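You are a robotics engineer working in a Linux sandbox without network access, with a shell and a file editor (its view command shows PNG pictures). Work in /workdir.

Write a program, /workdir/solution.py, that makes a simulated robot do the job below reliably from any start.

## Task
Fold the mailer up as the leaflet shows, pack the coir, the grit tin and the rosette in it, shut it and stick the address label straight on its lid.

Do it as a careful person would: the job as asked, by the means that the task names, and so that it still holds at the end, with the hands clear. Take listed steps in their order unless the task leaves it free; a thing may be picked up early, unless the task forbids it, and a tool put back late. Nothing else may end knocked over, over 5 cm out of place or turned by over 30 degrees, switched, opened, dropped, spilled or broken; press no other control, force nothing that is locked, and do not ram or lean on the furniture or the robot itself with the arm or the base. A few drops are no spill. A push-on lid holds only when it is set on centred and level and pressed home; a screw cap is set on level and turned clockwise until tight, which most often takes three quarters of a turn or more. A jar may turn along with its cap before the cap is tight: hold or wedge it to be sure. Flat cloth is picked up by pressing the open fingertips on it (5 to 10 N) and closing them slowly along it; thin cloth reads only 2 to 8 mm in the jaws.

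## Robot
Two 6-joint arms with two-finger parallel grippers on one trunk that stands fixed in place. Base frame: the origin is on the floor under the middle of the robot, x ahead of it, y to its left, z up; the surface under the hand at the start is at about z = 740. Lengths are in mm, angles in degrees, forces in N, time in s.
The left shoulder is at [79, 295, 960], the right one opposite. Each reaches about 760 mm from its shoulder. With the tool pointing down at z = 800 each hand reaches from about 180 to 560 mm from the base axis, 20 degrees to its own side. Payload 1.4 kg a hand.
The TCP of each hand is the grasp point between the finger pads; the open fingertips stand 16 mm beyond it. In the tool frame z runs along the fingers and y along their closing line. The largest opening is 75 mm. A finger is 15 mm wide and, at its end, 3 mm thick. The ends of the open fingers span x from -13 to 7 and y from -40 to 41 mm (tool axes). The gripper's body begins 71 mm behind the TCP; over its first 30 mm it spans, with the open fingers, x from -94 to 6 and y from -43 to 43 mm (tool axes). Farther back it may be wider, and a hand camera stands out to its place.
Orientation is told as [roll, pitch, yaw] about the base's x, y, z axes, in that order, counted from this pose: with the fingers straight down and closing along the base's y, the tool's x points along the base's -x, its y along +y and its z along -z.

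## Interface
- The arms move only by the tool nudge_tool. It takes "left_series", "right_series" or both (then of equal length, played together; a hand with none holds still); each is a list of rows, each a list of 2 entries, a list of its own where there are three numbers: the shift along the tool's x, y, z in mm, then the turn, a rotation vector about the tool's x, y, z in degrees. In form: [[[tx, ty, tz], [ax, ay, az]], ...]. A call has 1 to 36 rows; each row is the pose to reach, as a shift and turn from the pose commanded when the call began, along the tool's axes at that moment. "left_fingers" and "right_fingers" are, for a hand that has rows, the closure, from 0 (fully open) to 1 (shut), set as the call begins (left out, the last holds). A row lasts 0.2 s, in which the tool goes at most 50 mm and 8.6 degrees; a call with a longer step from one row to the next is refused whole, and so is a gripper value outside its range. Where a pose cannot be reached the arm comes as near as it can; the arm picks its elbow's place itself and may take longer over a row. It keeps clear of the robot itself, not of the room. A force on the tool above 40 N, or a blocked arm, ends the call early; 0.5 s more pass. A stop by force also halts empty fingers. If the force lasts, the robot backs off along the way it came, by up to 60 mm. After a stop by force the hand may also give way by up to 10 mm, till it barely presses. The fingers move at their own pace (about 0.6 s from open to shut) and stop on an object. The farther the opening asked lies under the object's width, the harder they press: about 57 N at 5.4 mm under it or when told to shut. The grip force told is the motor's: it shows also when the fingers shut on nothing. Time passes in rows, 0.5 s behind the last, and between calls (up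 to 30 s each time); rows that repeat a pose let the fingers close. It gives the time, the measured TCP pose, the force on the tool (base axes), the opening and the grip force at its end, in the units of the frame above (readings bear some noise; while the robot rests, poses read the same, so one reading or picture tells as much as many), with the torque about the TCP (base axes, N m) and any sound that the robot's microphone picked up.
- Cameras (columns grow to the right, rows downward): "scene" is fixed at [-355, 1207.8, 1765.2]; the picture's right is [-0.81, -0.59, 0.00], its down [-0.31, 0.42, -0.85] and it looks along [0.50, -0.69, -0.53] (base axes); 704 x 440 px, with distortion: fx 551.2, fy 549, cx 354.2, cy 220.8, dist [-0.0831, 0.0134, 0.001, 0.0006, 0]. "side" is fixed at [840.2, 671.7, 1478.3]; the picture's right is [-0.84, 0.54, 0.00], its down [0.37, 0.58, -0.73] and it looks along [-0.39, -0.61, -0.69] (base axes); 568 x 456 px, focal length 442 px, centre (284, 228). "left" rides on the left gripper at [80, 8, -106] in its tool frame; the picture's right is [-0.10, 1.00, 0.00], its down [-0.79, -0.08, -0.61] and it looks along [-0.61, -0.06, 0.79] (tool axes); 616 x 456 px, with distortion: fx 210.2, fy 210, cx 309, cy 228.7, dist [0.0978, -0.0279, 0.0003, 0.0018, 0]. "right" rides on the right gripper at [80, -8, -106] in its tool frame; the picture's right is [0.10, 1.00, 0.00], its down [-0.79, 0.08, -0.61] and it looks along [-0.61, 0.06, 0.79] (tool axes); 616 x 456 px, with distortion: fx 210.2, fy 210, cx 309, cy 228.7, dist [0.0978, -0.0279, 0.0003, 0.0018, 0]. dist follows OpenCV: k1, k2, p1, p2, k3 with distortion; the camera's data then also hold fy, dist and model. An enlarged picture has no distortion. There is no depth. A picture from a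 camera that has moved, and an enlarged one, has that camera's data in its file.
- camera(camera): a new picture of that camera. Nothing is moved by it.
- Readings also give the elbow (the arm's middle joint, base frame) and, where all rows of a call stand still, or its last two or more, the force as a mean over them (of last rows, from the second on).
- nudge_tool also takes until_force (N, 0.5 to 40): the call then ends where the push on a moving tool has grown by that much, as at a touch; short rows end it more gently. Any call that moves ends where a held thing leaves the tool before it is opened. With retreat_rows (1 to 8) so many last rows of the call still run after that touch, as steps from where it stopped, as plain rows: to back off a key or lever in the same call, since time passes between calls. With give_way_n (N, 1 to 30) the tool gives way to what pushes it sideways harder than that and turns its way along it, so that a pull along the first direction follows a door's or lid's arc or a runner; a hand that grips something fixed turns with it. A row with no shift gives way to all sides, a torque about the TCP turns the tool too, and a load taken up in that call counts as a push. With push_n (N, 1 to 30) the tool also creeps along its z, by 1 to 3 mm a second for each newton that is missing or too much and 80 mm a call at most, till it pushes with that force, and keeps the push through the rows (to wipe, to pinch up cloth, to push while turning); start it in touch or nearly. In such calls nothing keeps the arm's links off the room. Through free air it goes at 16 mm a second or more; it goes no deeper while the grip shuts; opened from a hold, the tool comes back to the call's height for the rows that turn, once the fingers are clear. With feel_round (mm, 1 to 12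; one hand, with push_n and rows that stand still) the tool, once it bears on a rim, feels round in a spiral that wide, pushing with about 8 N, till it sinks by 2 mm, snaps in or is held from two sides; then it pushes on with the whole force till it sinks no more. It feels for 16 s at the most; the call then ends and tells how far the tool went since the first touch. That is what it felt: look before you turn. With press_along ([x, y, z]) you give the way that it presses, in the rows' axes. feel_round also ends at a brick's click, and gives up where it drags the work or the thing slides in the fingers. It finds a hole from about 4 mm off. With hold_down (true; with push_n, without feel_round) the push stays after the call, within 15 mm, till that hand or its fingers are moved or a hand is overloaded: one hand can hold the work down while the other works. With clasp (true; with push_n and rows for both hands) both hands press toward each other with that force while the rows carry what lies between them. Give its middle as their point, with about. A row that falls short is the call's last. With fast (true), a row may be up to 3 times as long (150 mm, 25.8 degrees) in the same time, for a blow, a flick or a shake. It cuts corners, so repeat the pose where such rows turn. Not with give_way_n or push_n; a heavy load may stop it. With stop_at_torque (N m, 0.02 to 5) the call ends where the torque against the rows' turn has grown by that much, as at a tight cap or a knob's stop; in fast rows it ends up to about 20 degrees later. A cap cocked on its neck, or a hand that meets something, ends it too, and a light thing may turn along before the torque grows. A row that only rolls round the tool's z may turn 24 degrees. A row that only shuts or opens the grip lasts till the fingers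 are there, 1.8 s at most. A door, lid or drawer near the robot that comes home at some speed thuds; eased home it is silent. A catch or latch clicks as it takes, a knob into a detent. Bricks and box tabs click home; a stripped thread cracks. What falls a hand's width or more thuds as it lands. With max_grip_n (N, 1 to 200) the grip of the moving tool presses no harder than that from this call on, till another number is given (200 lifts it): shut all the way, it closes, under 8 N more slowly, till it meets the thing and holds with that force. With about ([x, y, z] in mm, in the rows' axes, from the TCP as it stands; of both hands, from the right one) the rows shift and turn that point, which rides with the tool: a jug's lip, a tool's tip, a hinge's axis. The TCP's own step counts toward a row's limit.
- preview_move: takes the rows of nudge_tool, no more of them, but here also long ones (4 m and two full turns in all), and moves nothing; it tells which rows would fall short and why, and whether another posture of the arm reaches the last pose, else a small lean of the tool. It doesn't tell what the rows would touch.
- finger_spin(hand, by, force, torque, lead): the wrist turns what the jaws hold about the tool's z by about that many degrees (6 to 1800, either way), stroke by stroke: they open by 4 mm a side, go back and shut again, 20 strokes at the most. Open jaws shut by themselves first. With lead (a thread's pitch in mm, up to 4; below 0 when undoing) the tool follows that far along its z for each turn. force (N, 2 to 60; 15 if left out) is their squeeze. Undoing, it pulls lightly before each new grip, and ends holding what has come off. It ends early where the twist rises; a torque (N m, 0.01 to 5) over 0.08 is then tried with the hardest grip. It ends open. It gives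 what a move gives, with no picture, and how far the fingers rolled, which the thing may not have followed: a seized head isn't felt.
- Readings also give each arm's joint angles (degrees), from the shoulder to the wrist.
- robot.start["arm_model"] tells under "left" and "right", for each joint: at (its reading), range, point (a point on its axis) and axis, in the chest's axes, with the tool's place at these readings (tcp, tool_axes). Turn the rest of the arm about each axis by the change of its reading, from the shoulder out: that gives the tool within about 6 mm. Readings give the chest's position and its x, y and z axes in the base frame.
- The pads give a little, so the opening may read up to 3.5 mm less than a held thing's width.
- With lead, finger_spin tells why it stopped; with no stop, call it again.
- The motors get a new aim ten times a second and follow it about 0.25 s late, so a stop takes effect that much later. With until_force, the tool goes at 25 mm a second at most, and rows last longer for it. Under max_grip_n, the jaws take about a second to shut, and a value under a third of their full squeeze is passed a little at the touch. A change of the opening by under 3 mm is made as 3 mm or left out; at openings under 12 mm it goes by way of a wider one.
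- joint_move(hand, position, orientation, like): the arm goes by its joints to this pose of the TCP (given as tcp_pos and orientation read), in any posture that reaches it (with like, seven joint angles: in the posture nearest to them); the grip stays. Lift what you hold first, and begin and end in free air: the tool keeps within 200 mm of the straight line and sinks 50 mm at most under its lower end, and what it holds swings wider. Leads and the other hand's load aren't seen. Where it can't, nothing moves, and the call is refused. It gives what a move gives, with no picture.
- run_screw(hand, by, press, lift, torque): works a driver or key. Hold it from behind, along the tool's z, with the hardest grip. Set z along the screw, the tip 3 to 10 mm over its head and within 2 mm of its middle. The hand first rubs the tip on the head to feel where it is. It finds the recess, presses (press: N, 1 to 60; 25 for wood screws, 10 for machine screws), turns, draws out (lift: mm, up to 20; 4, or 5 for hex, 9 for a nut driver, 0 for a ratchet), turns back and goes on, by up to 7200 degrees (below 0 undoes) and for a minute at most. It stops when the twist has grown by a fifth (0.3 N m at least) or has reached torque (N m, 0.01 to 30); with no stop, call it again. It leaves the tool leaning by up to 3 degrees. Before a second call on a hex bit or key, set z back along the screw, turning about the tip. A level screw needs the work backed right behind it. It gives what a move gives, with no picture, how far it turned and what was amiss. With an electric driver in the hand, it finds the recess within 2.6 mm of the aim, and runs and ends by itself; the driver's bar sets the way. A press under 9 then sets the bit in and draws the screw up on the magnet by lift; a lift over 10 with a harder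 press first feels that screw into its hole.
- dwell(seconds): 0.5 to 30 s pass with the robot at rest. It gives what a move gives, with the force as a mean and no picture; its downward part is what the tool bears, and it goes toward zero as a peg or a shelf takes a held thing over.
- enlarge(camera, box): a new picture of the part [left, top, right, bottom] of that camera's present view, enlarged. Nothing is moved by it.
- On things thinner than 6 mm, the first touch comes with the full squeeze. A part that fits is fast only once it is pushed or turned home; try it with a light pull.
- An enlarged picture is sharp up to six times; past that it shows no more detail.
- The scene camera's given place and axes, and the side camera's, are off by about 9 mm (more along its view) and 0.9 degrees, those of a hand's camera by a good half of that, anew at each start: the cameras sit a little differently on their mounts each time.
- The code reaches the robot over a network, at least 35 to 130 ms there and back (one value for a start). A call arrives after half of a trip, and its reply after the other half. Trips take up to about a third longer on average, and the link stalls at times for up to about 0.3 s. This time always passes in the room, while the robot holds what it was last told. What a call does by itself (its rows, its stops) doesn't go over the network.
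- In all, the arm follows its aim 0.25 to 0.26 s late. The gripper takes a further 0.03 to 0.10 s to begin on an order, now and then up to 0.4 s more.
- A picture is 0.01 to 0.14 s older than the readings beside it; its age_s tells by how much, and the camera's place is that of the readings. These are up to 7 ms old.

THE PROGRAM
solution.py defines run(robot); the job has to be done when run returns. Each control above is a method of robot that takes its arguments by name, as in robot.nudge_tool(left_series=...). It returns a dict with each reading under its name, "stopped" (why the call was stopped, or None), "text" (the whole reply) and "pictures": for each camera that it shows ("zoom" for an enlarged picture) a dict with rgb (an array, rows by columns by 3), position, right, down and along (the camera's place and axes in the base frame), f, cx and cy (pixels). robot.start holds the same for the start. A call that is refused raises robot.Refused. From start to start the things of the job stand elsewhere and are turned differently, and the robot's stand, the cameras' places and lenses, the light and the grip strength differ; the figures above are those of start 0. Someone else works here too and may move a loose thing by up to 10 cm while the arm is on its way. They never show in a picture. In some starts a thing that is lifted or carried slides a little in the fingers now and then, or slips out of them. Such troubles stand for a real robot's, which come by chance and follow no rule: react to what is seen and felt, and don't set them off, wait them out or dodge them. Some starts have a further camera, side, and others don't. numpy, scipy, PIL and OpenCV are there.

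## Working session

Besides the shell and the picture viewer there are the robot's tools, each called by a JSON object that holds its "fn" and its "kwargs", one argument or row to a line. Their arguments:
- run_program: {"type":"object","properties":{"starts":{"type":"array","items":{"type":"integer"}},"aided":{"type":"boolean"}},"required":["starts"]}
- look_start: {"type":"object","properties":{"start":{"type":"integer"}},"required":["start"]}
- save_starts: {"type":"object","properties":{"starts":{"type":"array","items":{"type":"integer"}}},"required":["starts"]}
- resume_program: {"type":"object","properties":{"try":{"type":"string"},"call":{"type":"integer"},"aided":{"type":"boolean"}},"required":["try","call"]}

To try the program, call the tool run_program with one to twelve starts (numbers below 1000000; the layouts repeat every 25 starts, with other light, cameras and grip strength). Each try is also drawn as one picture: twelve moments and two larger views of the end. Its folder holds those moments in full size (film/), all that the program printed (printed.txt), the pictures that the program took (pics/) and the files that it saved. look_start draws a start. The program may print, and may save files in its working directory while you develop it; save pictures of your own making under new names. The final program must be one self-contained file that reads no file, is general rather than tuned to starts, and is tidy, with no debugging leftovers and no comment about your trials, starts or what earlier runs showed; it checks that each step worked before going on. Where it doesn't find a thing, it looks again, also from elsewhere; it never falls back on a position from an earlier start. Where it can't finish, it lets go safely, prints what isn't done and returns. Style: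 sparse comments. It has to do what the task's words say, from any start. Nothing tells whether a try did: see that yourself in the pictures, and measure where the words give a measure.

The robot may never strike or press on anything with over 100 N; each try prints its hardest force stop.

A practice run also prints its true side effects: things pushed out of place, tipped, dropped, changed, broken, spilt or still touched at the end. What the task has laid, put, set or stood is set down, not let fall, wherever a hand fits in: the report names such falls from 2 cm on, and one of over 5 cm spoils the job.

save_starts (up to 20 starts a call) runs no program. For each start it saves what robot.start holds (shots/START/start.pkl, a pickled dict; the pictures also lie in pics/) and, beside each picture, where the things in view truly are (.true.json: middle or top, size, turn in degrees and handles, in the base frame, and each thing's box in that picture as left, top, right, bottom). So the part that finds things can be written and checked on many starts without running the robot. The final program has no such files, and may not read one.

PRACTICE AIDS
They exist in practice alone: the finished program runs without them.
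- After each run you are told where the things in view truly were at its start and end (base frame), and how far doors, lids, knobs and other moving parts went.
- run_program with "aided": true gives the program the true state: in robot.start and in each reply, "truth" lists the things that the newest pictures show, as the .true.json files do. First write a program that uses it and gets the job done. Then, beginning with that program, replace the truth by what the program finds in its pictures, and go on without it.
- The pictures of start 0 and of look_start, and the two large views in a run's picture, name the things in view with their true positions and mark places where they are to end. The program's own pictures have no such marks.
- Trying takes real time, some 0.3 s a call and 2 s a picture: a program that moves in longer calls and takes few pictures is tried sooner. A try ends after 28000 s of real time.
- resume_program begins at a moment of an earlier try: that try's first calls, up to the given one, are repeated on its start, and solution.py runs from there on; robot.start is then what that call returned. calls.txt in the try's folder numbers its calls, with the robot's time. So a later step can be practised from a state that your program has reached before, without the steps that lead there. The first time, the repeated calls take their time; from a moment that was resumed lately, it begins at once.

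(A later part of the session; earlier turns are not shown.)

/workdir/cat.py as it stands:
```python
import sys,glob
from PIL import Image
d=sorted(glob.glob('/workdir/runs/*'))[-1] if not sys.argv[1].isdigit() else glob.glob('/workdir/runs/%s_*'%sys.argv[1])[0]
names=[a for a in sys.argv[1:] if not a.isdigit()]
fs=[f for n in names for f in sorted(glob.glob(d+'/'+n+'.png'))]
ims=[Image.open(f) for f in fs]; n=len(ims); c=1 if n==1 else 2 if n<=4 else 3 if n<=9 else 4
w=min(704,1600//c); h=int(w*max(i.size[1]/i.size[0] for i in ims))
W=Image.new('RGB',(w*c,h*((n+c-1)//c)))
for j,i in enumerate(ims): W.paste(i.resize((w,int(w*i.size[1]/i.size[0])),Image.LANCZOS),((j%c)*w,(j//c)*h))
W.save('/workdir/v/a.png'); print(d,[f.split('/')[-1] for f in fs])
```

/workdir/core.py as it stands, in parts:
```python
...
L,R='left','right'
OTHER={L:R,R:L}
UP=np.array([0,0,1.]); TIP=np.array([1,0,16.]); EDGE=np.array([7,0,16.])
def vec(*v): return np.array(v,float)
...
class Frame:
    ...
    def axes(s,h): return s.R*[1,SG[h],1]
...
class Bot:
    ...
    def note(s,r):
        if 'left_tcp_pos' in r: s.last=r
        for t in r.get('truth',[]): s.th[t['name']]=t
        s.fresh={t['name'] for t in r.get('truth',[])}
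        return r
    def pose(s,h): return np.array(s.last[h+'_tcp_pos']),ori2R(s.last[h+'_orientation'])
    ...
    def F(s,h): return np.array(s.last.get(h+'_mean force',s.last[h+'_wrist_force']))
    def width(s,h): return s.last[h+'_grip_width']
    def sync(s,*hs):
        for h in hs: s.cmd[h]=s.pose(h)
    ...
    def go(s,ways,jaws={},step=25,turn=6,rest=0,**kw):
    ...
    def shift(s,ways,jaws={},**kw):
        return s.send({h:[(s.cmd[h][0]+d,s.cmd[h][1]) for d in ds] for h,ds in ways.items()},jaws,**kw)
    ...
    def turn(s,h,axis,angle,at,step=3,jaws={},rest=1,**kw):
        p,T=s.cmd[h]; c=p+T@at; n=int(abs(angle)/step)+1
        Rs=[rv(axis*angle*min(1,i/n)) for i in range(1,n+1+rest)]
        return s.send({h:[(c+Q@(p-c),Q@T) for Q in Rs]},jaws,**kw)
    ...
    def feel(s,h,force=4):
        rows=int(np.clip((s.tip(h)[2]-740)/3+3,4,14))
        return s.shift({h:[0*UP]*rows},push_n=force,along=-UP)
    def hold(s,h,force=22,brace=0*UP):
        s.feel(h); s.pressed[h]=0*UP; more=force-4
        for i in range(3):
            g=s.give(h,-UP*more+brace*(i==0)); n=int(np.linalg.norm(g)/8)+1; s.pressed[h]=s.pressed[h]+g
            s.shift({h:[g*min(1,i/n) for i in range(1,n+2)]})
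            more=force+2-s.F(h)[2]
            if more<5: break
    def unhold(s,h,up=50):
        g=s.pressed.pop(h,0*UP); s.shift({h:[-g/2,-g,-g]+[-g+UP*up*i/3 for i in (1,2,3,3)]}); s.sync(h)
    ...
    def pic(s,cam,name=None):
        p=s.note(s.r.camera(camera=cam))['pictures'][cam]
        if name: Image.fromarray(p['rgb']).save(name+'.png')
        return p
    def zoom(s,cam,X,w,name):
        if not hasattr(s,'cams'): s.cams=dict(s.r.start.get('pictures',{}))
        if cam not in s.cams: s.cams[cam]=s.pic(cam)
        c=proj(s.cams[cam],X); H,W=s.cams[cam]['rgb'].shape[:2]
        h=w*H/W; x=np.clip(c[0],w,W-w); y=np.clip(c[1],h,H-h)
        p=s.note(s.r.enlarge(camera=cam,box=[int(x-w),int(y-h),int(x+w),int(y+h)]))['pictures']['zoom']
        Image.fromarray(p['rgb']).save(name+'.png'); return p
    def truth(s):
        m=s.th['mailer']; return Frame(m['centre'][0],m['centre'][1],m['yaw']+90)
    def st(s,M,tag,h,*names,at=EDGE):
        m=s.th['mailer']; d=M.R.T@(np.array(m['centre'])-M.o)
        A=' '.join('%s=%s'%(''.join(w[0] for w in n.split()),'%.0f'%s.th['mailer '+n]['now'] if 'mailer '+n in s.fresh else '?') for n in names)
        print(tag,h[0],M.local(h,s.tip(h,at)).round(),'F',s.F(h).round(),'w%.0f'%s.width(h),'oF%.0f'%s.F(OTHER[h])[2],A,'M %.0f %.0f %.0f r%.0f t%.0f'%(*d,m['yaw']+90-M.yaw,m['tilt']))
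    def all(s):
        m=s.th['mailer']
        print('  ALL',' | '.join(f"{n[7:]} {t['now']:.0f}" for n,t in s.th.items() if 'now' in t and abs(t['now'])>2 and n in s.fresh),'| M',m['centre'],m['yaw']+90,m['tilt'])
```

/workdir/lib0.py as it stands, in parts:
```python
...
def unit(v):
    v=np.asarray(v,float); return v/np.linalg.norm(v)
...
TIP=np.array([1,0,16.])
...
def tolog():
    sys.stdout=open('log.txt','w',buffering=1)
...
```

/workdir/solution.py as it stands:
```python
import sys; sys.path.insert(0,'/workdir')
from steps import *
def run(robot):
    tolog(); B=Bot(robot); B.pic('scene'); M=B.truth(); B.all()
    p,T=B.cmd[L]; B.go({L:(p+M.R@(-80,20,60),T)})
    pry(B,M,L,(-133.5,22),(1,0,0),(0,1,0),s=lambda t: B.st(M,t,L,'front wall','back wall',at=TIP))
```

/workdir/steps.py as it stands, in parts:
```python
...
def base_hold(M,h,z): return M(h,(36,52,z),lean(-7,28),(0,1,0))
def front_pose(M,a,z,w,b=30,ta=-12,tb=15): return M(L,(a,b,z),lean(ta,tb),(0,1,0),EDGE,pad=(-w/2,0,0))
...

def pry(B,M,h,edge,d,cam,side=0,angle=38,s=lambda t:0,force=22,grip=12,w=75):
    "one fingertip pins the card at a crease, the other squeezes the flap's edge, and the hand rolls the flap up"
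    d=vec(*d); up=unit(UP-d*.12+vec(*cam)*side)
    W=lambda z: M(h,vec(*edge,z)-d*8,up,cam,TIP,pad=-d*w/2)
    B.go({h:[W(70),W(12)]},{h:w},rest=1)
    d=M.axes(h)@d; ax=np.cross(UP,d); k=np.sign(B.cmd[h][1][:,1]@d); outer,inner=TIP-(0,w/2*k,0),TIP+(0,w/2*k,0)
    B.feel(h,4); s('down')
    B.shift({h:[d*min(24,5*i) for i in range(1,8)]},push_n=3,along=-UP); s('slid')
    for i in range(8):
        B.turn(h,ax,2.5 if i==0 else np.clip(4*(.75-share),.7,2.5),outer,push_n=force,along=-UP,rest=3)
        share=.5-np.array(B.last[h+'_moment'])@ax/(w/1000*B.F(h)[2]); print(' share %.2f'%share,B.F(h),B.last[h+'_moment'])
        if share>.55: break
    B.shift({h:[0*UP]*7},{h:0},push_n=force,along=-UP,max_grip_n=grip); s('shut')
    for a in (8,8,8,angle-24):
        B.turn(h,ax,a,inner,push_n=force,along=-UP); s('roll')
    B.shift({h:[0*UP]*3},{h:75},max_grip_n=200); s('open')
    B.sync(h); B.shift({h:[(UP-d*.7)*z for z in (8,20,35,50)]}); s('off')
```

```bash
cd /workdir; python3 - <<'E'
s=open('steps.py').read()
i=s.index("    B.shift({h:[0*UP]*7},{h:0},push_n=force,along=-UP,max_grip_n=grip)")
s=s[:i]+'''    for a in angle:
        B.shift({h:[0*UP]*6},{h:0},push_n=force,along=-UP,max_grip_n=grip); s('shut')
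        B.turn(h,ax,a,inner,step=6,push_n=force,along=-UP); s('roll')
        B.shift({h:[0*UP]*2},{h:75},max_grip_n=200); s('open')
        if a!=angle[-1]: B.turn(h,ax,-a,inner,step=6,push_n=force,along=-UP); s('back')
    B.shift({h:[UP*z for z in (4,8,12,25,40,60)]}); B.sync(h); s('off')
def front_push(B,M,th0=18):
    s=lambda t: B.st(M,t,L,'front wall','back wall')
    W=lambda th,r,w,b,ta,tb,d=0: front_pose(M,-64-r*cd(th)-d,r*sd(th)+2,w,b,ta,tb)
    B.go({L:[W(60,110,40,30,-30,12,40),W(5,60,40,30,-30,12,20)],R:[base_hold(M,R,120),base_hold(M,R,14)]},{L:40,R:0},rest=1); s('near')
    B.hold(R,24)
    B.go({L:W(3,48,40,30,-30,12)},step=6,rest=1); s('under')
    for v in [(20,46,40,30,-30,12),(40,46,40,30,-28,14),(60,46,40,35,-22,16),(85,46,40,45,-15,18),(110,46,40,75,-10,22)]:
        B.go({L:W(*v)},step=6,rest=1); s(v[0])
    B.go({L:W(110,46,75,88,-10,24)},{L:75},step=6,rest=1); s(110)
    for v in [(130,46),(150,44),(165,42)]:
        B.go({L:W(*v,75,88,-10,24)},step=8,rest=1); s(v)
    B.zoom('scene',M.o+(0,0,40),130,'s1')
    B.go({L:[W(*v,75,88,-10,24) for v in [(130,50),(90,55),(70,70),(80,130)]]},step=15,rest=1); s('off')
    B.unhold(R,60); s('free')
    B.zoom('scene',M.o+(0,0,40),130,'s2')
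'''
s=s.replace("side=0,angle=38,","side=0,angle=(20,40),")
open('steps.py','w').write(s)
E
cat >> solution.py <<'E'
    front_push(B,B.truth())
E
```

```text
(no output)
```

{"fn": "resume_program", "kwargs": {
  "try": "042_start15",
  "call": 41,
  "aided": true
}}

```text
start 15: the program ran to its end; ended at 168 s after 35 calls; force stops 0; side effects: none; picture: runs/057_start15/film.png
truly, at the start (base frame, mm): mailer middle [368.0, 19.0, 741.0], turned -91.0 degrees; coir middle [482.0, 425.0, 760.0], turned -83.0 degrees; mailer inside top [372.0, 19.0, 743.0], turned -91.0 degrees; grit tin middle [398.0, 415.0, 760.0], turned -83.0 degrees; rosette middle [315.0, 407.0, 766.0], turned -83.0 degrees; address label middle [375.0, -320.0, 815.0], turned -100.0 degrees; mailer right front ear middle [269.0, -109.0, 741.0], turned to -0.0 degrees (shut 90.0, open 0.0); mailer front wall middle [269.0, 20.0, 741.0], turned to 0.0 degrees (shut 90.0, open 0.0); mailer right outer wall middle [366.0, -119.0, 741.0], turned to 0.0 degrees (shut 90.0, open 0.0); mailer right wall top middle [365.0, -157.0, 741.0], turned to 0.0 degrees (shut 90.0, open 0.0); mailer right inner wall middle [365.0, -194.0, 741.0], turned to 0.0 degrees (shut 90.0, open 0.0); mailer left front ear middle [272.0, 149.0, 741.0], turned to -0.0 degrees (shut 90.0, open 0.0); mailer right back ear middle [463.0, -111.0, 741.0], turned to 0.0 degrees (shut 90.0, open 0.0); mailer back wall middle [466.0, 18.0, 741.0], turned to -0.0 degrees (shut 90.0, open 0.0); mailer left outer wall middle [369.0, 157.0, 741.0], turned to 0.0 degrees (shut 90.0, open 0.0); goods board middle [398.0, 415.0, 744.0], turned -83.0 degrees
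truly, at the end (base frame, mm): mailer middle [372.0, 8.0, 741.0], turned -82.0 degrees; coir middle [482.0, 425.0, 760.0], turned -83.0 degrees; mailer inside top [376.0, 9.0, 743.0], turned -82.0 degrees; grit tin middle [398.0, 415.0, 760.0], turned -83.0 degrees; rosette middle [315.0, 407.0, 766.0], turned -83.0 degrees; address label middle [375.0, -320.0, 815.0], turned -100.0 degrees; mailer right lid wing middle [503.0, -93.0, 863.0], turned to 0.3 degrees (shut 90.0, open 0.0); mailer lid middle [487.0, 24.0, 862.0], turned to 0.4 degrees (shut 90.0, open 0.0); mailer right back ear middle [466.0, -109.0, 772.0], turned to -1.1 degrees (shut 90.0, open 0.0); mailer tuck flap middle [523.0, 28.0, 948.0], turned to 0.1 degrees (shut 90.0, open 0.0); mailer back wall middle [449.0, 19.0, 773.0], turned to 66.6 degrees (shut 90.0, open 0.0); mailer right outer wall middle [390.0, -128.0, 742.0], turned to 0.1 degrees (shut 90.0, open 0.0); mailer left front ear middle [259.0, 123.0, 744.0], turned to 1.1 degrees (shut 90.0, open 0.0); mailer left outer wall middle [354.0, 145.0, 742.0], turned to 0.0 degrees (shut 90.0, open 0.0); mailer left lid wing middle [471.0, 140.0, 863.0], turned to 2.1 degrees (shut 90.0, open 0.0); mailer right wall top middle [395.0, -166.0, 742.0], turned to -0.2 degrees (shut 90.0, open 0.0)
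truly, parts that move: mailer right front ear turns from 90 (shut) to 0 (open) degrees: -0 at the start, -0 to 1.3 on the way, 1 at the end; mailer front wall turns from 90 (shut) to 0 (open) degrees: 0 at the start, 0 to 19.9 on the way, 3.1 at the end; mailer right outer wall turns from 90 (shut) to 0 (open) degrees: 0 at the start, 0 to 0.4 on the way, 0.1 at the end; mailer right wall top turns from 90 (shut) to 0 (open) degrees: 0 at the start, -0.2 to 0 on the way, -0.2 at the end; mailer right inner wall turns from 90 (shut) to 0 (open) degrees: 0 at the start, 0 to 0.1 on the way, 0.1 at the end; mailer left front ear turns from 90 (shut) to 0 (open) degrees: -0 at the start, -0 to 1.3 on the way, 1.1 at the end; mailer right back ear turns from 90 (shut) to 0 (open) degrees: 0 at the start, -1.2 to 0 on the way, -1.1 at the end; mailer back wall turns from 90 (shut) to 0 (open) degrees: -0 at the start, -0 to 67.2 on the way, 66.6 at the end
```

```bash
cd /workdir; ./lg; python3 cat.py 's?'
```

```text
  ALL left lid wing 2 | M [390.0, 7.0, 741.0] 2.0 0
down l [-107.   20.    6.] F [-0.  1.  3.] w74 oF-2 fw=0 bw=? M 0 0 1 r0 t0
slid l [-93.  22.   4.] F [-6.  4.  5.] w75 oF-2 fw=0 bw=? M 0 0 1 r0 t0
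 share 0.00 [-4.3 -0.2 22.6] [-0.12, 0.84, 0.21]
 share 1.01 [-10.7  -1.5  23.8] [-0.1, -0.91, -0.08]
shut l [-91.  23.   1.] F [-9. -2. 22.] w71 oF-1 fw=0 bw=? M 1 1 2 r0 t0
roll l [-89.  23.  14.] F [-3. -3. 26.] w68 oF-2 fw=20 bw=? M 5 2 1 r0 t0
  SHORT left  (row 1: the arm can't take that pose from this posture; short by 0.0 mm and 3.0 degrees)
open l [-95.  23.  19.] F [-1. -1.  2.] w74 oF-2 fw=3 bw=? M 3 2 1 r1 t0
back l [-97.  44.   2.] F [-4. -1. 26.] w74 oF-1 fw=3 bw=? M 3 2 2 r1 t0
shut l [-94.  44.   2.] F [-1. -2. 22.] w66 oF-1 fw=3 bw=? M 2 2 2 r1 t0
  SHORT left  (row 7: joint 4 at its end (1 is at the shoulder); short by 1.0 mm and 1.0 degrees)
roll l [-97.  37.  22.] F [-3.  6. 12.] w38 oF-1 fw=3 bw=67 M -14 4 2 r5 t0
open l [-108.   34.   33.] F [-3.  3. 19.] w74 oF-1 fw=3 bw=? M -15 5 2 r5 t0
  SHORT left  (row 4: joint 4 at its end (1 is at the shoulder); short by 14.0 mm and 0.0 degrees)
off l [-108.   35.   35.] F [ 7. -6.  9.] w74 oF1 fw=3 bw=? M -15 5 2 r5 t0
  SHORT left   (row 15: the arm would meet the robot's body; short by 7.0 mm and 5.0 degrees)
near l [-123.   31.   62.] F [ 2. -5. -2.] w40 oF-2 fw=3 bw=67 M -3 -3 1 r1 t0
under l [-94.  29.  17.] F [-2.  3.  2.] w40 oF-2 fw=3 bw=67 M -3 -3 1 r1 t0
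20 l [-88.  27.  29.] F [-1. -1. -4.] w40 oF-2 fw=3 bw=67 M -3 -3 1 r1 t0
40 l [-78.  29.  44.] F [ 1. -5. -4.] w40 oF-2 fw=3 bw=67 M -3 -3 1 r1 t0
60 l [-64.  33.  53.] F [ 1. -3. -4.] w40 oF-2 fw=3 bw=67 M -3 -3 1 r1 t0
85 l [-45.  43.  56.] F [ 2. -4. -2.] w40 oF-2 fw=3 bw=67 M -3 -3 1 r1 t0
110 l [-26.  76.  51.] F [ 2. -3. -3.] w40 oF-2 fw=3 bw=? M -3 -3 1 r1 t0
110 l [-11.  91.  53.] F [ 4. -3. -2.] w75 oF-2 fw=? bw=67 M -3 -3 1 r1 t0
(130, 46) l [ 3. 91. 48.] F [-6.  2.  1.] w75 oF-1 fw=? bw=67 M -3 -3 1 r1 t0
(150, 44) l [12. 90. 35.] F [-5.  2.  2.] w75 oF-3 fw=? bw=67 M -3 -3 1 r1 t0
(165, 42) l [15. 90. 24.] F [-2. -0.  3.] w75 oF-2 fw=? bw=67 M -3 -3 1 r1 t0
off l [-49.  86. 139.] F [ 1.  0. -3.] w75 oF-2 fw=3 bw=67 M -3 -3 1 r1 t0
free l [-50.  86. 139.] F [ 2.  0. -3.] w75 oF-4 fw=3 bw=67 M -3 -3 1 r1 t0
76 167.8 s enlarge
/workdir/runs/057_start15 ['s1.png', 's2.png']
```

```bash
cd /workdir; cat > t1.py <<'E'
from model import *
for x0 in (320,390):
  M=Frame(x0,7,2)
  for side in (0,.2,.4):
   for cam in ((0,1,0),(0,-1,0)):
    out=[]
    for roll in (-7,0,20,30,40,50):
        up=rv([0,roll,0])@unit(UP+vec(0,side,0))
        p=M(L,(-60,22,3),up,cam,TIP,pad=vec(cd(roll),0,-sd(roll))*37)
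        q,m=ik(L,*p); out.append('%d:m%.0f q4=%.0f q6=%.0f'%(roll,m,q[3],q[5]))
    print(x0,side,cam,' | '.join(out))
E
python3 t1.py; grep -n "short\|reach" runs/056_start15/printed.txt | head; ls runs/056_start15
```

```text
320 0 (0, 1, 0) -7:m60 q4=27 q6=-22 | 0:m55 q4=33 q6=-25 | 20:m37 q4=51 q6=-35 | 30:m26 q4=62 q6=-41 | 40:m13 q4=75 q6=-48 | 50:m-2 q4=90 q6=-56
320 0 (0, -1, 0) -7:m-33 q4=17 q6=151 | 0:m-29 q4=23 q6=147 | 20:m-17 q4=44 q6=135 | 30:m-11 q4=55 q6=129 | 40:m-5 q4=67 q6=123 | 50:m2 q4=80 q6=116
320 0.2 (0, 1, 0) -7:m47 q4=12 q6=-25 | 0:m51 q4=18 q6=-27 | 20:m50 q4=38 q6=-36 | 30:m39 q4=49 q6=-41 | 40:m26 q4=62 q6=-47 | 50:m11 q4=77 q6=-55
320 0.2 (0, -1, 0) -7:m-28 q4=-1 q6=146 | 0:m-25 q4=7 q6=143 | 20:m-16 q4=30 q6=134 | 30:m-10 q4=42 q6=128 | 40:m-5 q4=55 q6=123 | 50:m2 q4=69 q6=116
320 0.4 (0, 1, 0) -7:m36 q4=-4 q6=-28 | 0:m40 q4=3 q6=-29 | 20:m56 q4=25 q6=-36 | 30:m51 q4=37 q6=-40 | 40:m37 q4=51 q6=-46 | 50:m22 q4=66 q6=-53
320 0.4 (0, -1, 0) -7:m-24 q4=-20 q6=142 | 0:m-22 q4=-10 q6=140 | 20:m-15 q4=16 q6=133 | 30:m-11 q4=30 q6=129 | 40:m-5 q4=44 q6=123 | 50:m1 q4=58 q6=117
390 0 (0, 1, 0) -7:m57 q4=31 q6=-32 | 0:m50 q4=38 q6=-34 | 20:m27 q4=61 q6=-43 | 30:m13 q4=75 q6=-48 | 40:m-5 q4=93 q6=-54 | 50:m-28 q4=116 q6=-61
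390 0 (0, -1, 0) -7:m-22 q4=20 q6=140 | 0:m-19 q4=28 q6=137 | 20:m-10 q4=53 q6=128 | 30:m-5 q4=66 q6=123 | 40:m0 q4=80 q6=118 | 50:m-8 q4=96 q6=112
390 0.2 (0, 1, 0) -7:m57 q4=16 q6=-35 | 0:m63 q4=24 q6=-37 | 20:m39 q4=49 q6=-44 | 30:m25 q4=63 q6=-49 | 40:m9 q4=79 q6=-54 | 50:m-11 q4=99 q6=-60
390 0.2 (0, -1, 0) -7:m-17 q4=4 q6=135 | 0:m-15 q4=14 q6=133 | 20:m-8 q4=41 q6=126 | 30:m-3 q4=55 q6=121 | 40:m1 q4=69 q6=117 | 50:m4 q4=84 q6=112
390 0.4 (0, 1, 0) -7:m47 q4=2 q6=-38 | 0:m52 q4=11 q6=-39 | 20:m51 q4=37 q6=-44 | 30:m37 q4=51 q6=-48 | 40:m21 q4=67 q6=-53 | 50:m3 q4=85 q6=-59
390 0.4 (0, -1, 0) -7:m-13 q4=-11 q6=131 | 0:m-12 q4=-0 q6=130 | 20:m-7 q4=29 q6=125 | 30:m-3 q4=43 q6=121 | 40:m1 q4=58 q6=117 | 50:m6 q4=74 q6=112
calls.txt
film
film.png
log.txt
pics
printed.txt
solution.py
```

```bash
cd /workdir; python3 - <<'E'
s=open('core.py').read()
s=s.replace("""'w%.0f'%s.width(h),'oF%.0f'%s.F(OTHER[h])[2],A,""","""'w%.0f'%s.width(h),'oF%.0f'%s.F(OTHER[h])[2],A,'u',(M.axes(h).T@-s.pose(h)[1][:,2]*100).round().astype(int)[:2],*([np.array(s.last[h+'_joint angles'])[[0,1,3,4,5,6]].round().astype(int)] if getattr(s,'q',0) else []),""")
open('core.py','w').write(s)
E
cat > solution.py <<'E'
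import sys; sys.path.insert(0,'/workdir')
from steps import *
def run(robot):
    tolog(); B=Bot(robot); B.pic('scene'); M=B.truth(); B.all(); B.q=1
    p,T=B.cmd[L]; B.go({L:(p+M.R@(-80,20,60),T)})
    pry(B,M,L,(-133.5,22),(1,0,0),(0,1,0),side=.25,angle=(24,36),s=lambda t: B.st(M,t,L,'front wall','back wall',at=TIP))
E
```

```text
(no output)
```

{"fn": "resume_program", "kwargs": {
  "try": "042_start15",
  "call": 41,
  "aided": true
}}

```text
start 15: the program ran to its end; ended at 131 s after 14 calls; force stops 0; side effects: none; picture: runs/058_start15/film.png
truly, at the start (base frame, mm): mailer middle [368.0, 19.0, 741.0], turned -91.0 degrees; coir middle [482.0, 425.0, 760.0], turned -83.0 degrees; mailer inside top [372.0, 19.0, 743.0], turned -91.0 degrees; grit tin middle [398.0, 415.0, 760.0], turned -83.0 degrees; rosette middle [315.0, 407.0, 766.0], turned -83.0 degrees; address label middle [375.0, -320.0, 815.0], turned -100.0 degrees; mailer right front ear middle [269.0, -109.0, 741.0], turned to -0.0 degrees (shut 90.0, open 0.0); mailer front wall middle [269.0, 20.0, 741.0], turned to 0.0 degrees (shut 90.0, open 0.0); mailer right outer wall middle [366.0, -119.0, 741.0], turned to 0.0 degrees (shut 90.0, open 0.0); mailer right wall top middle [365.0, -157.0, 741.0], turned to 0.0 degrees (shut 90.0, open 0.0); mailer right inner wall middle [365.0, -194.0, 741.0], turned to 0.0 degrees (shut 90.0, open 0.0); mailer left front ear middle [272.0, 149.0, 741.0], turned to -0.0 degrees (shut 90.0, open 0.0); mailer right back ear middle [463.0, -111.0, 741.0], turned to 0.0 degrees (shut 90.0, open 0.0); mailer back wall middle [466.0, 18.0, 741.0], turned to -0.0 degrees (shut 90.0, open 0.0); mailer left outer wall middle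 [369.0, 157.0, 741.0], turned to 0.0 degrees (shut 90.0, open 0.0); goods board middle [398.0, 415.0, 744.0], turned -83.0 degrees
truly, at the end (base frame, mm): mailer middle [410.0, 3.0, 741.0], turned -87.0 degrees; coir middle [482.0, 425.0, 760.0], turned -83.0 degrees; mailer inside top [414.0, 4.0, 743.0], turned -87.0 degrees; grit tin middle [398.0, 415.0, 760.0], turned -83.0 degrees; rosette middle [315.0, 407.0, 766.0], turned -83.0 degrees; address label middle [375.0, -320.0, 815.0], turned -100.0 degrees; mailer front wall middle [312.0, -1.0, 743.0], turned to 2.3 degrees (shut 90.0, open 0.0); mailer right inner wall middle [421.0, -210.0, 742.0], turned to 0.1 degrees (shut 90.0, open 0.0); mailer right wall top middle [419.0, -172.0, 742.0], turned to -0.1 degrees (shut 90.0, open 0.0); mailer right outer wall middle [417.0, -135.0, 742.0], turned to 0.0 degrees (shut 90.0, open 0.0); mailer left front ear middle [307.0, 127.0, 743.0], turned to 1.2 degrees (shut 90.0, open 0.0); mailer right front ear middle [319.0, -130.0, 743.0], turned to 1.0 degrees (shut 90.0, open 0.0); mailer right back ear middle [492.0, -122.0, 773.0], turned to -1.1 degrees (shut 90.0, open 0.0); label feeder middle [412.0, -327.0, 777.0], turned -100.0 degrees; mailer right lid wing middle [523.0, -109.0, 866.0], turned to 0.3 degrees (shut 90.0, open 0.0); mailer left outer wall middle [403.0, 141.0, 741.0], turned to -0.0 degrees (shut 90.0, open 0.0)
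truly, parts that move: mailer right front ear turns from 90 (shut) to 0 (open) degrees: -0 at the start, -0 to 1.3 on the way, 1 at the end; mailer front wall turns from 90 (shut) to 0 (open) degrees: 0 at the start, 0 to 18.5 on the way, 2.3 at the end; mailer right outer wall turns from 90 (shut) to 0 (open) degrees: 0 at the start, 0 to 0.2 on the way, 0 at the end; mailer right wall top turns from 90 (shut) to 0 (open) degrees: 0 at the start, -0.2 to 0 on the way, -0.1 at the end; mailer right inner wall turns from 90 (shut) to 0 (open) degrees: 0 at the start, 0 to 0.1 on the way, 0.1 at the end; mailer left front ear turns from 90 (shut) to 0 (open) degrees: -0 at the start, -0 to 1.3 on the way, 1.2 at the end; mailer right back ear turns from 90 (shut) to 0 (open) degrees: 0 at the start, -1.2 to 0 on the way, -1.1 at the end; mailer back wall turns from 90 (shut) to 0 (open) degrees: -0 at the start, -0 to -0 on the way, -0 at the end
```

```bash
cd /workdir; ./lg
```

```text
  ALL left lid wing 2 | M [390.0, 7.0, 741.0] 2.0 0
down l [-107.   20.    6.] F [-0.  0.  3.] w74 oF-2 fw=0 bw=? u [-10  25] [ 54  30 122  13  87 -35] M 0 0 1 r0 t0
slid l [-97.  22.   2.] F [-8.  4.  6.] w75 oF-2 fw=0 bw=? u [-6 25] [ 51  32 118  16  84 -36] M 0 0 1 r0 t0
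 share 0.79 [-10.    3.6  25.6] [-0.1, -0.56, 0.09]
shut l [-96.  23.  -0.] F [-4.  0. 22.] w68 oF-1 fw=0 bw=? u [-2 25] [ 50  34 116  19  82 -37] M -1 0 2 r0 t0
roll l [-78.  16.   9.] F [-2.  1. 28.] w65 oF-1 fw=18 bw=? u [31 26] [ 41  46  92  45  66 -44] M 23 -5 1 r1 t0
open l [-82.  16.  11.] F [ 1.  1. 28.] w74 oF-1 fw=0 bw=? u [33 27] [ 41  46  92  46  65 -44] M 23 -5 2 r1 t0
back l [-83.  19.  -2.] F [ 2.  5. 32.] w74 oF-1 fw=2 bw=? u [-7 26] [ 50  34 116  16  84 -39] M 23 -5 1 r1 t0
shut l [-93.  18.  -0.] F [-4. -1. 18.] w39 oF-1 fw=0 bw=? u [-4 26] [ 50  33 116  17  82 -37] M 16 -4 2 r1 t0
roll l [-83.  14.   6.] F [ 2.  2. 14.] w0 oF-1 fw=0 bw=? u [51 27] [ 38  56  78  60  58 -50] M 15 -5 2 r2 t0
open l [-109.   14.   27.] F [ 1. -0. 24.] w74 oF-1 fw=0 bw=? u [60 30] [ 38  56  78  66  52 -48] M 15 -5 2 r2 t0
off l [-86.  17.  55.] F [ 0.  0. -2.] w75 oF-1 fw=2 bw=? u [51 26] [ 38  51  76  68  58 -50] M 20 -5 1 r1 t0
55 130.9 s nudge_tool
```

```bash
cd /workdir; python3 - <<'E'
s=open('steps.py').read()
i=s.index("def pry("); j=s.index("def front_push")
s=s[:i]+'''def pry(B,M,h,edge,d,cam,side=0,angle=(20,40),s=lambda t:0,force=26,grip=9,w=75):
    "one fingertip pins the card at a crease, the other squeezes the flap's edge, and the hand rolls the flap up"
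    d=vec(*d); up=unit(UP-d*.1+vec(*cam)*side)
    W=lambda z: M(h,vec(*edge,z)-d*8,up,cam,TIP,pad=-d*w/2)
    B.go({h:[W(70),W(12)]},{h:w},rest=1)
    d=M.axes(h)@d; ax=np.cross(UP,d); k=np.sign(B.cmd[h][1][:,1]@d); outer,inner=TIP-(0,w/2*k,0),TIP+(0,w/2*k,0)
    B.feel(h,4); s('down'); p0=B.pose(h)[0]
    B.shift({h:[d*min(24,5*i) for i in range(1,8)]},push_n=3,along=-UP); s('slid')
    B.shift({h:[-d*(20-(B.pose(h)[0]-p0)@d)]*2},push_n=3,along=-UP); s('eased')
    B.shift({h:[0*UP]*5},push_n=force,along=-UP); s('pressed')
    for i in range(12):
        share=.5-np.array(B.last[h+'_moment'])@ax/(w/1000*B.F(h)[2]); print(' share %.2f'%share,end='')
        if share>.6: break
        B.turn(h,ax,1.2,outer,push_n=force,along=-UP,rest=1)
    B.shift({h:[0*UP]*6},{h:0},push_n=force,along=-UP,max_grip_n=grip); s('shut')
    for a in angle:
        B.turn(h,ax,a,inner,step=3,push_n=force,along=-UP); s('roll')
    B.shift({h:[0*UP]*2},{h:75},max_grip_n=200); s('open')
    B.sync(h); B.shift({h:[UP*z for z in (4,8,12,25,40,60)]}); B.sync(h); s('off')
'''+s[j:]
open('steps.py','w').write(s)
s=open('core.py').read()
s=s.replace("(M.axes(h).T@-s.pose(h)[1][:,2]*100).round()","np.degrees(np.arcsin(M.axes(h).T@-s.pose(h)[1][:,2])).round()")
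open('core.py','w').write(s)
E
cat > solution.py <<'E'
import sys; sys.path.insert(0,'/workdir')
from steps import *
def run(robot):
    tolog(); B=Bot(robot); B.pic('scene'); M=B.truth(); B.all()
    p,T=B.cmd[L]; B.go({L:(p+M.R@(-80,20,60),T)})
    pry(B,M,L,(-133.5,22),(1,0,0),(0,1,0),side=.12,angle=(10,8,6,6,5,5),s=lambda t: B.st(M,t,L,'front wall',at=TIP))
E
```

```text
(no output)
```

{"fn": "resume_program", "kwargs": {
  "try": "042_start15",
  "call": 41,
  "aided": true
}}

```text
start 15: the program ran to its end; ended at 131 s after 20 calls; force stops 0; side effects: none; picture: runs/059_start15/film.png
truly, at the start (base frame, mm): mailer middle [368.0, 19.0, 741.0], turned -91.0 degrees; coir middle [482.0, 425.0, 760.0], turned -83.0 degrees; mailer inside top [372.0, 19.0, 743.0], turned -91.0 degrees; grit tin middle [398.0, 415.0, 760.0], turned -83.0 degrees; rosette middle [315.0, 407.0, 766.0], turned -83.0 degrees; address label middle [375.0, -320.0, 815.0], turned -100.0 degrees; mailer right front ear middle [269.0, -109.0, 741.0], turned to -0.0 degrees (shut 90.0, open 0.0); mailer front wall middle [269.0, 20.0, 741.0], turned to 0.0 degrees (shut 90.0, open 0.0); mailer right outer wall middle [366.0, -119.0, 741.0], turned to 0.0 degrees (shut 90.0, open 0.0); mailer right wall top middle [365.0, -157.0, 741.0], turned to 0.0 degrees (shut 90.0, open 0.0); mailer right inner wall middle [365.0, -194.0, 741.0], turned to 0.0 degrees (shut 90.0, open 0.0); mailer left front ear middle [272.0, 149.0, 741.0], turned to -0.0 degrees (shut 90.0, open 0.0); mailer right back ear middle [463.0, -111.0, 741.0], turned to 0.0 degrees (shut 90.0, open 0.0); mailer back wall middle [466.0, 18.0, 741.0], turned to -0.0 degrees (shut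 90.0, open 0.0); mailer left outer wall middle [369.0, 157.0, 741.0], turned to 0.0 degrees (shut 90.0, open 0.0); goods board middle [398.0, 415.0, 744.0], turned -83.0 degrees
truly, at the end (base frame, mm): mailer middle [392.0, 8.0, 741.0], turned -89.0 degrees; coir middle [482.0, 425.0, 760.0], turned -83.0 degrees; mailer inside top [396.0, 8.0, 743.0], turned -89.0 degrees; grit tin middle [398.0, 415.0, 760.0], turned -83.0 degrees; rosette middle [315.0, 407.0, 766.0], turned -83.0 degrees; address label middle [375.0, -320.0, 815.0], turned -100.0 degrees; mailer front wall middle [295.0, 5.0, 750.0], turned to 14.0 degrees (shut 90.0, open 0.0); mailer right inner wall middle [397.0, -205.0, 742.0], turned to 0.1 degrees (shut 90.0, open 0.0); mailer right wall top middle [396.0, -168.0, 742.0], turned to -0.2 degrees (shut 90.0, open 0.0); mailer right outer wall middle [395.0, -130.0, 742.0], turned to 0.2 degrees (shut 90.0, open 0.0); mailer right back ear middle [472.0, -119.0, 772.0], turned to -1.2 degrees (shut 90.0, open 0.0); mailer left front ear middle [293.0, 134.0, 750.0], turned to 1.3 degrees (shut 90.0, open 0.0); label feeder middle [412.0, -327.0, 777.0], turned -100.0 degrees; mailer right front ear middle [299.0, -123.0, 750.0], turned to 1.2 degrees (shut 90.0, open 0.0); mailer right lid wing middle [509.0, -107.0, 864.0], turned to 0.3 degrees (shut 90.0, open 0.0); mailer left outer wall middle [388.0, 146.0, 742.0], turned to 0.1 degrees (shut 90.0, open 0.0)
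truly, parts that move: mailer right front ear turns from 90 (shut) to 0 (open) degrees: -0 at the start, -0 to 1.3 on the way, 1.2 at the end; mailer front wall turns from 90 (shut) to 0 (open) degrees: 0 at the start, 0 to 42 on the way, 14 at the end; mailer right outer wall turns from 90 (shut) to 0 (open) degrees: 0 at the start, 0 to 0.2 on the way, 0.2 at the end; mailer right wall top turns from 90 (shut) to 0 (open) degrees: 0 at the start, -0.2 to 0 on the way, -0.2 at the end; mailer right inner wall turns from 90 (shut) to 0 (open) degrees: 0 at the start, 0 to 0.1 on the way, 0.1 at the end; mailer left front ear turns from 90 (shut) to 0 (open) degrees: -0 at the start, -0 to 1.3 on the way, 1.3 at the end; mailer right back ear turns from 90 (shut) to 0 (open) degrees: 0 at the start, -1.2 to 0 on the way, -1.2 at the end; mailer back wall turns from 90 (shut) to 0 (open) degrees: -0 at the start, -0 to -0 on the way, -0 at the end
```

```bash
cd /workdir; ./lg
```

```text
  ALL left lid wing 2 | M [390.0, 7.0, 741.0] 2.0 0
down l [-107.   19.    7.] F [-0.  1.  3.] w74 oF-2 fw=0 u [-5  8] M 0 0 1 r0 t0
slid l [-94.  20.   3.] F [-7.  2.  7.] w75 oF-2 fw=0 u [-3  8] M 0 0 1 r0 t0
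eased l [-95.  19.   3.] F [ 2. -3.  9.] w74 oF-2 fw=0 u [-4  8] M 0 0 1 r0 t0
pressed l [-96.  21.   1.] F [-0.  0. 25.] w74 oF-2 fw=0 u [-3  7] M 0 0 1 r0 t0
 share -0.09 share 0.06 share -0.00 share 0.50 share 1.07shut l [-93.  21.  -0.] F [-7. -3. 26.] w71 oF-1 fw=0 u [0 7] M 0 0 2 r0 t0
roll l [-93.  21.   6.] F [-8. -1. 28.] w70 oF-1 fw=10 u [9 7] M 0 0 1 r0 t0
roll l [-93.  21.  13.] F [-3. -2. 28.] w70 oF-1 fw=19 u [18  7] M 0 1 1 r0 t0
roll l [-92.  21.  17.] F [-1. -1. 26.] w70 oF-1 fw=26 u [24  7] M 0 1 1 r0 t0
roll l [-91.  21.  21.] F [ 1. -0. 26.] w69 oF-1 fw=32 u [31  7] M 0 1 1 r0 t0
roll l [-92.  19.  25.] F [ 2. -1. 23.] w66 oF-1 fw=37 u [36  8] M 0 1 1 r0 t0
roll l [-90.  19.  27.] F [ 8. -4. 24.] w66 oF-1 fw=42 u [42  8] M 0 1 1 r0 t0
open l [-93.  19.  30.] F [ 9. -5. 24.] w74 oF-1 fw=14 u [43  8] M 0 1 2 r0 t0
off l [-84.  19.  57.] F [ 3. -2. -3.] w75 oF0 fw=14 u [39  8] M 2 1 1 r-1 t0
61 130.5 s nudge_tool
```

```bash
cd /workdir; python3 - <<'E'
s=open('steps.py').read()
i=s.index("    for i in range(12):\n        share"); j=s.index("    B.sync(h); B.shift({h:[UP*z for z in (4,8,12,25,40,60)]})")
s=s[:i]+'''    for i in range(12):
        share=.5-np.array(B.last[h+'_moment'])@ax/(w/1000*B.F(h)[2]); print(' %.2f'%share,end='')
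        if share>.6: break
        B.turn(h,ax,1.2,outer,push_n=force,along=-UP,rest=1)
    for k,a in enumerate(angle):
        B.shift({h:[0*UP]*6},{h:0},push_n=force,along=-UP,max_grip_n=grip); s('shut')
        B.turn(h,ax,a,inner,step=3,push_n=force,along=-UP); s('roll')
        B.shift({h:[0*UP]*2},{h:75},max_grip_n=200)
        if k<len(angle)-1: B.turn(h,ax,3-a,inner,step=5,push_n=force,along=-UP); s('back')
'''+s[j:]
open('steps.py','w').write(s)
E
sed -i 's/angle=(10,8,6,6,5,5)/angle=(40,37,37,37,37)/' solution.py
```

```text
(no output)
```

{"fn": "resume_program", "kwargs": {
  "try": "042_start15",
  "call": 41,
  "aided": true
}}

```text
start 15: the program ran to its end; ended at 163 s after 30 calls; force stops 3, the hardest at 53 N; side effects: parcel front is still touched; parcel back is still touched; picture: runs/060_start15/film.png
truly, at the start (base frame, mm): mailer middle [368.0, 19.0, 741.0], turned -91.0 degrees; coir middle [482.0, 425.0, 760.0], turned -83.0 degrees; mailer inside top [372.0, 19.0, 743.0], turned -91.0 degrees; grit tin middle [398.0, 415.0, 760.0], turned -83.0 degrees; rosette middle [315.0, 407.0, 766.0], turned -83.0 degrees; address label middle [375.0, -320.0, 815.0], turned -100.0 degrees; mailer right front ear middle [269.0, -109.0, 741.0], turned to -0.0 degrees (shut 90.0, open 0.0); mailer front wall middle [269.0, 20.0, 741.0], turned to 0.0 degrees (shut 90.0, open 0.0); mailer right outer wall middle [366.0, -119.0, 741.0], turned to 0.0 degrees (shut 90.0, open 0.0); mailer right wall top middle [365.0, -157.0, 741.0], turned to 0.0 degrees (shut 90.0, open 0.0); mailer right inner wall middle [365.0, -194.0, 741.0], turned to 0.0 degrees (shut 90.0, open 0.0); mailer left front ear middle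 [272.0, 149.0, 741.0], turned to -0.0 degrees (shut 90.0, open 0.0); mailer right back ear middle [463.0, -111.0, 741.0], turned to 0.0 degrees (shut 90.0, open 0.0); mailer back wall middle [466.0, 18.0, 741.0], turned to -0.0 degrees (shut 90.0, open 0.0); mailer left outer wall middle [369.0, 157.0, 741.0], turned to 0.0 degrees (shut 90.0, open 0.0); goods board middle [398.0, 415.0, 744.0], turned -83.0 degrees
truly, at the end (base frame, mm): mailer middle [319.0, 26.0, 742.0], turned -84.0 degrees; coir middle [482.0, 425.0, 760.0], turned -83.0 degrees; mailer inside top [323.0, 26.0, 743.0], turned -84.0 degrees; grit tin middle [398.0, 415.0, 760.0], turned -83.0 degrees; rosette middle [315.0, 407.0, 766.0], turned -83.0 degrees; address label middle [375.0, -320.0, 815.0], turned -100.0 degrees; mailer front wall middle [221.0, 15.0, 741.0], turned to 0.0 degrees (shut 90.0, open 0.0); mailer right inner wall middle [342.0, -186.0, 742.0], turned to -0.1 degrees (shut 90.0, open 0.0); mailer right wall top middle [338.0, -149.0, 742.0], turned to -0.2 degrees (shut 90.0, open 0.0); mailer right back ear middle [423.0, -92.0, 762.0], turned to -1.1 degrees (shut 90.0, open 0.0); mailer left front ear middle [208.0, 143.0, 742.0], turned to 1.0 degrees (shut 90.0, open 0.0); mailer right outer wall middle [334.0, -112.0, 742.0], turned to 0.2 degrees (shut 90.0, open 0.0); label feeder middle [412.0, -327.0, 777.0], turned -100.0 degrees; mailer right front ear middle [236.0, -113.0, 742.0], turned to 0.9 degrees (shut 90.0, open 0.0); mailer left outer wall middle [303.0, 163.0, 742.0], turned to 0.2 degrees (shut 90.0, open 0.0); mailer right lid wing middle [498.0, -73.0, 824.0], turned to 0.3 degrees (shut 90.0, open 0.0)
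truly, parts that move: mailer right front ear turns from 90 (shut) to 0 (open) degrees: -0 at the start, -0 to 1.3 on the way, 0.9 at the end; mailer front wall turns from 90 (shut) to 0 (open) degrees: 0 at the start, 0 to 49 on the way, 0 at the end; mailer right outer wall turns from 90 (shut) to 0 (open) degrees: 0 at the start, -0.3 to 1.5 on the way, 0.2 at the end; mailer right wall top turns from 90 (shut) to 0 (open) degrees: 0 at the start, -0.3 to 0 on the way, -0.2 at the end; mailer right inner wall turns from 90 (shut) to 0 (open) degrees: 0 at the start, -0.1 to 0.1 on the way, -0.1 at the end; mailer left front ear turns from 90 (shut) to 0 (open) degrees: -0 at the start, -0 to 1.3 on the way, 1 at the end; mailer right back ear turns from 90 (shut) to 0 (open) degrees: 0 at the start, -1.2 to 0 on the way, -1.1 at the end; mailer back wall turns from 90 (shut) to 0 (open) degrees: -0 at the start, -0 to 27.4 on the way, 27.4 at the end
```

```bash
cd /workdir; ./lg
```

```text
  ALL left lid wing 2 | M [390.0, 7.0, 741.0] 2.0 0
down l [-107.   20.    7.] F [-0.  0.  3.] w74 oF-2 fw=0 u [-5  8] M 0 0 1 r0 t0
slid l [-93.  20.   3.] F [-6.  2.  6.] w75 oF-2 fw=0 u [-3  8] M 0 0 1 r0 t0
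eased l [-95.  20.   3.] F [ 2. -3.  8.] w74 oF-2 fw=0 u [-3  8] M 0 0 1 r0 t0
pressed l [-96.  20.   1.] F [-1.  1. 25.] w74 oF-2 fw=0 u [-3  8] M 0 0 1 r0 t0
 -0.08 0.05 0.07 0.74shut l [-93.  21.  -0.] F [-5. -2. 25.] w71 oF-1 fw=0 u [-1  7] M -1 0 2 r0 t0
roll l [-93.  20.  26.] F [ 5. -2. 27.] w65 oF-1 fw=40 u [40  8] M -2 2 1 r0 t0
  STOP stopped in row 9 (left hand): the force on the tool passed its limit at 43 N (the readings are from after the stop); the
back l [-102.   22.    4.] F [-4. -0. 16.] w74 oF-0 fw=9 u [4 6] M -2 2 2 r0 t0
shut l [-100.   22.    4.] F [-2.  0. 16.] w64 oF0 fw=10 u [4 6] M -3 2 2 r0 t0
roll l [-105.   25.   28.] F [ 8. -3. 26.] w63 oF-1 fw=49 u [44  7] M -14 7 1 r2 t0
  STOP stopped in row 7 (left hand): the force on the tool passed its limit at 45 N (the readings are from after the stop); the
back l [-137.   34.   21.] F [ 0. -2. 16.] w74 oF1 fw=12 u [25  4] M -37 19 2 r3 t0
shut l [-143.   38.    4.] F [ 2.  1. 14.] w0 oF0 fw=10 u [27  4] M -53 21 13 r3 t10
  SHORT left   (row 10: joint 4 at its end (1 is at the shoulder); short by 1.0 mm and 2.0 degrees)
roll l [-149.   37.   10.] F [ 1.  1. 15.] w0 oF-0 fw=0 u [57  4] M -56 22 1 r4 t0
  STOP stopped in row 1 (left hand): the force on the tool passed its limit at 53 N (the readings are from after the stop); the
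  SHORT left  (row 1: joint 4 at its end (1 is at the shoulder); short by 3.0 mm and 5.0 degrees)
back l [-166.   36.   31.] F [ 6. -4. -2.] w34 oF1 fw=6 u [58  7] M -64 27 1 r4 t0
  SHORT left  (row 1: joint 4 at its end (1 is at the shoulder); short by 0.0 mm and 0.0 degrees)
shut l [-164.   36.   28.] F [ 5. -3.  1.] w0 oF0 fw=8 u [57  7] M -71 23 8 r5 t3
  SHORT left  (row 1: joint 4 at its end (1 is at the shoulder); short by 2.0 mm and 3.0 degrees)
roll l [-164.   36.   28.] F [ 5. -3.  0.] w0 oF0 fw=8 u [57  7] M -71 23 8 r5 t3
  SHORT left  (row 1: joint 4 at its end (1 is at the shoulder); short by 3.0 mm and 5.0 degrees)
back l [-171.   33.   45.] F [ 2. -2.  6.] w74 oF0 fw=1 u [60  8] M -61 30 3 r5 t1
  SHORT left  (row 1: joint 4 at its end (1 is at the shoulder); short by 0.0 mm and 0.0 degrees)
shut l [-163.   34.   29.] F [-2.  2.  2.] w0 oF0 fw=10 u [57  8] M -71 21 4 r4 t2
  SHORT left  (row 1: joint 4 at its end (1 is at the shoulder); short by 2.0 mm and 3.0 degrees)
roll l [-163.   34.   29.] F [-2.  0.  2.] w0 oF0 fw=10 u [57  8] M -71 21 4 r4 t2
  SHORT left  (row 1: joint 4 at its end (1 is at the shoulder); short by 4.0 mm and 0.0 degrees)
off l [-170.   29.   45.] F [ 3. -2.  8.] w74 oF0 fw=0 u [60  9] M -70 21 2 r4 t0
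71 162.8 s nudge_tool
```

```bash
cd /workdir; python3 - <<'E'
s=open('steps.py').read()
i=s.index("    for k,a in enumerate(angle):"); j=s.index("def front_push")
s=s[:i]+'''    B.shift({h:[0*UP]*6},{h:0},push_n=force,along=-UP,max_grip_n=grip); s('shut')
    B.turn(h,ax,angle,inner,step=3,push_n=force,along=-UP); s('roll')
    if wait: B.note(B.r.dwell(seconds=wait)); s('wait')
    B.shift({h:[0*UP]*2},{h:75},max_grip_n=200); s('open')
    B.sync(h); B.shift({h:[UP*z for z in (4,8,12,25,40,60)]}); B.sync(h); s('off')
'''+s[j:]
s=s.replace("angle=(20,40),s=lambda t:0,","angle=40,s=lambda t:0,wait=0,")
i=s.index("    B.go({L:[W(60,110,40,30,-30,12,40)"); j=s.index("    B.go({L:W(110,46,75,88,-10,24)}")
s=s[:i]+'''    B.go({L:[W(70,110,40,30,-15,12,30),W(40,90,40,30,-15,12,12),W(3,60,40,30,-15,12,22)],R:[base_hold(M,R,120),base_hold(M,R,120),base_hold(M,R,14)]},{L:40,R:0},rest=1); s('near')
    B.hold(R,24)
    B.go({L:W(3,48,40,30,-15,12)},step=6,rest=1); s('under')
    for v in [(20,46,40,30,-15,12),(40,46,40,30,-15,14),(60,46,40,35,-15,16),(85,46,40,45,-15,18),(110,46,40,75,-10,22)]:
        B.go({L:W(*v)},step=6,rest=1); s(v[0])
'''+s[j:]
open('steps.py','w').write(s)
E
cat > solution.py <<'E'
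import sys; sys.path.insert(0,'/workdir')
from steps import *
def run(robot):
    tolog(); B=Bot(robot); B.pic('scene'); M=B.truth(); B.all()
    p,T=B.cmd[L]; B.go({L:(p+M.R@(-80,20,60),T)})
    pry(B,M,L,(-133.5,22),(1,0,0),(0,1,0),side=.12,angle=40,wait=25,s=lambda t: B.st(M,t,L,'front wall',at=TIP))
    B.note(B.r.dwell(seconds=10)); B.pic('left'); B.st(M,'later',L,'front wall')
    front_push(B,B.truth())
E
```

```text
(no output)
```

{"fn": "resume_program", "kwargs": {
  "try": "042_start15",
  "call": 41,
  "aided": true
}}

```text
start 15: the program ran to its end; ended at 193 s after 36 calls; force stops 1, the hardest at 40 N; side effects: none; picture: runs/061_start15/film.png
truly, at the start (base frame, mm): mailer middle [368.0, 19.0, 741.0], turned -91.0 degrees; coir middle [482.0, 425.0, 760.0], turned -83.0 degrees; mailer inside top [372.0, 19.0, 743.0], turned -91.0 degrees; grit tin middle [398.0, 415.0, 760.0], turned -83.0 degrees; rosette middle [315.0, 407.0, 766.0], turned -83.0 degrees; address label middle [375.0, -320.0, 815.0], turned -100.0 degrees; mailer right front ear middle [269.0, -109.0, 741.0], turned to -0.0 degrees (shut 90.0, open 0.0); mailer front wall middle [269.0, 20.0, 741.0], turned to 0.0 degrees (shut 90.0, open 0.0); mailer right outer wall middle [366.0, -119.0, 741.0], turned to 0.0 degrees (shut 90.0, open 0.0); mailer right wall top middle [365.0, -157.0, 741.0], turned to 0.0 degrees (shut 90.0, open 0.0); mailer right inner wall middle [365.0, -194.0, 741.0], turned to 0.0 degrees (shut 90.0, open 0.0); mailer left front ear middle [272.0, 149.0, 741.0], turned to -0.0 degrees (shut 90.0, open 0.0); mailer right back ear middle [463.0, -111.0, 741.0], turned to 0.0 degrees (shut 90.0, open 0.0); mailer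 back wall middle [466.0, 18.0, 741.0], turned to -0.0 degrees (shut 90.0, open 0.0); mailer left outer wall middle [369.0, 157.0, 741.0], turned to 0.0 degrees (shut 90.0, open 0.0); goods board middle [398.0, 415.0, 744.0], turned -83.0 degrees
truly, at the end (base frame, mm): mailer middle [396.0, 15.0, 741.0], turned -93.0 degrees; coir middle [482.0, 425.0, 760.0], turned -83.0 degrees; mailer inside top [400.0, 14.0, 743.0], turned -93.0 degrees; grit tin middle [398.0, 415.0, 760.0], turned -83.0 degrees; rosette middle [315.0, 407.0, 766.0], turned -83.0 degrees; address label middle [375.0, -320.0, 815.0], turned -100.0 degrees; mailer right back ear middle [466.0, -118.0, 772.0], turned to -1.1 degrees (shut 90.0, open 0.0); mailer back wall middle [473.0, 10.0, 773.0], turned to 66.8 degrees (shut 90.0, open 0.0); mailer right outer wall middle [388.0, -123.0, 742.0], turned to 0.1 degrees (shut 90.0, open 0.0); mailer right lid wing middle [505.0, -110.0, 863.0], turned to 0.3 degrees (shut 90.0, open 0.0); mailer lid middle [511.0, 8.0, 862.0], turned to 0.2 degrees (shut 90.0, open 0.0); mailer right wall top middle [386.0, -161.0, 742.0], turned to -0.2 degrees (shut 90.0, open 0.0); mailer right front ear middle [293.0, -108.0, 750.0], turned to 1.1 degrees (shut 90.0, open 0.0); mailer front wall middle [299.0, 20.0, 750.0], turned to 14.7 degrees (shut 90.0, open 0.0); mailer left front ear middle [307.0, 149.0, 750.0], turned to 1.1 degrees (shut 90.0, open 0.0); mailer right inner wall middle [384.0, -198.0, 742.0], turned to 0.1 degrees (shut 90.0, open 0.0)
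truly, parts that move: mailer right front ear turns from 90 (shut) to 0 (open) degrees: -0 at the start, -0 to 1.3 on the way, 1.1 at the end; mailer front wall turns from 90 (shut) to 0 (open) degrees: 0 at the start, 0 to 32.1 on the way, 14.7 at the end; mailer right outer wall turns from 90 (shut) to 0 (open) degrees: 0 at the start, 0 to 0.2 on the way, 0.1 at the end; mailer right wall top turns from 90 (shut) to 0 (open) degrees: 0 at the start, -0.2 to 0 on the way, -0.2 at the end; mailer right inner wall turns from 90 (shut) to 0 (open) degrees: 0 at the start, 0 to 0.1 on the way, 0.1 at the end; mailer left front ear turns from 90 (shut) to 0 (open) degrees: -0 at the start, -0 to 1.3 on the way, 1.1 at the end; mailer right back ear turns from 90 (shut) to 0 (open) degrees: 0 at the start, -1.2 to 0 on the way, -1.1 at the end; mailer back wall turns from 90 (shut) to 0 (open) degrees: -0 at the start, -0 to 66.8 on the way, 66.8 at the end
```

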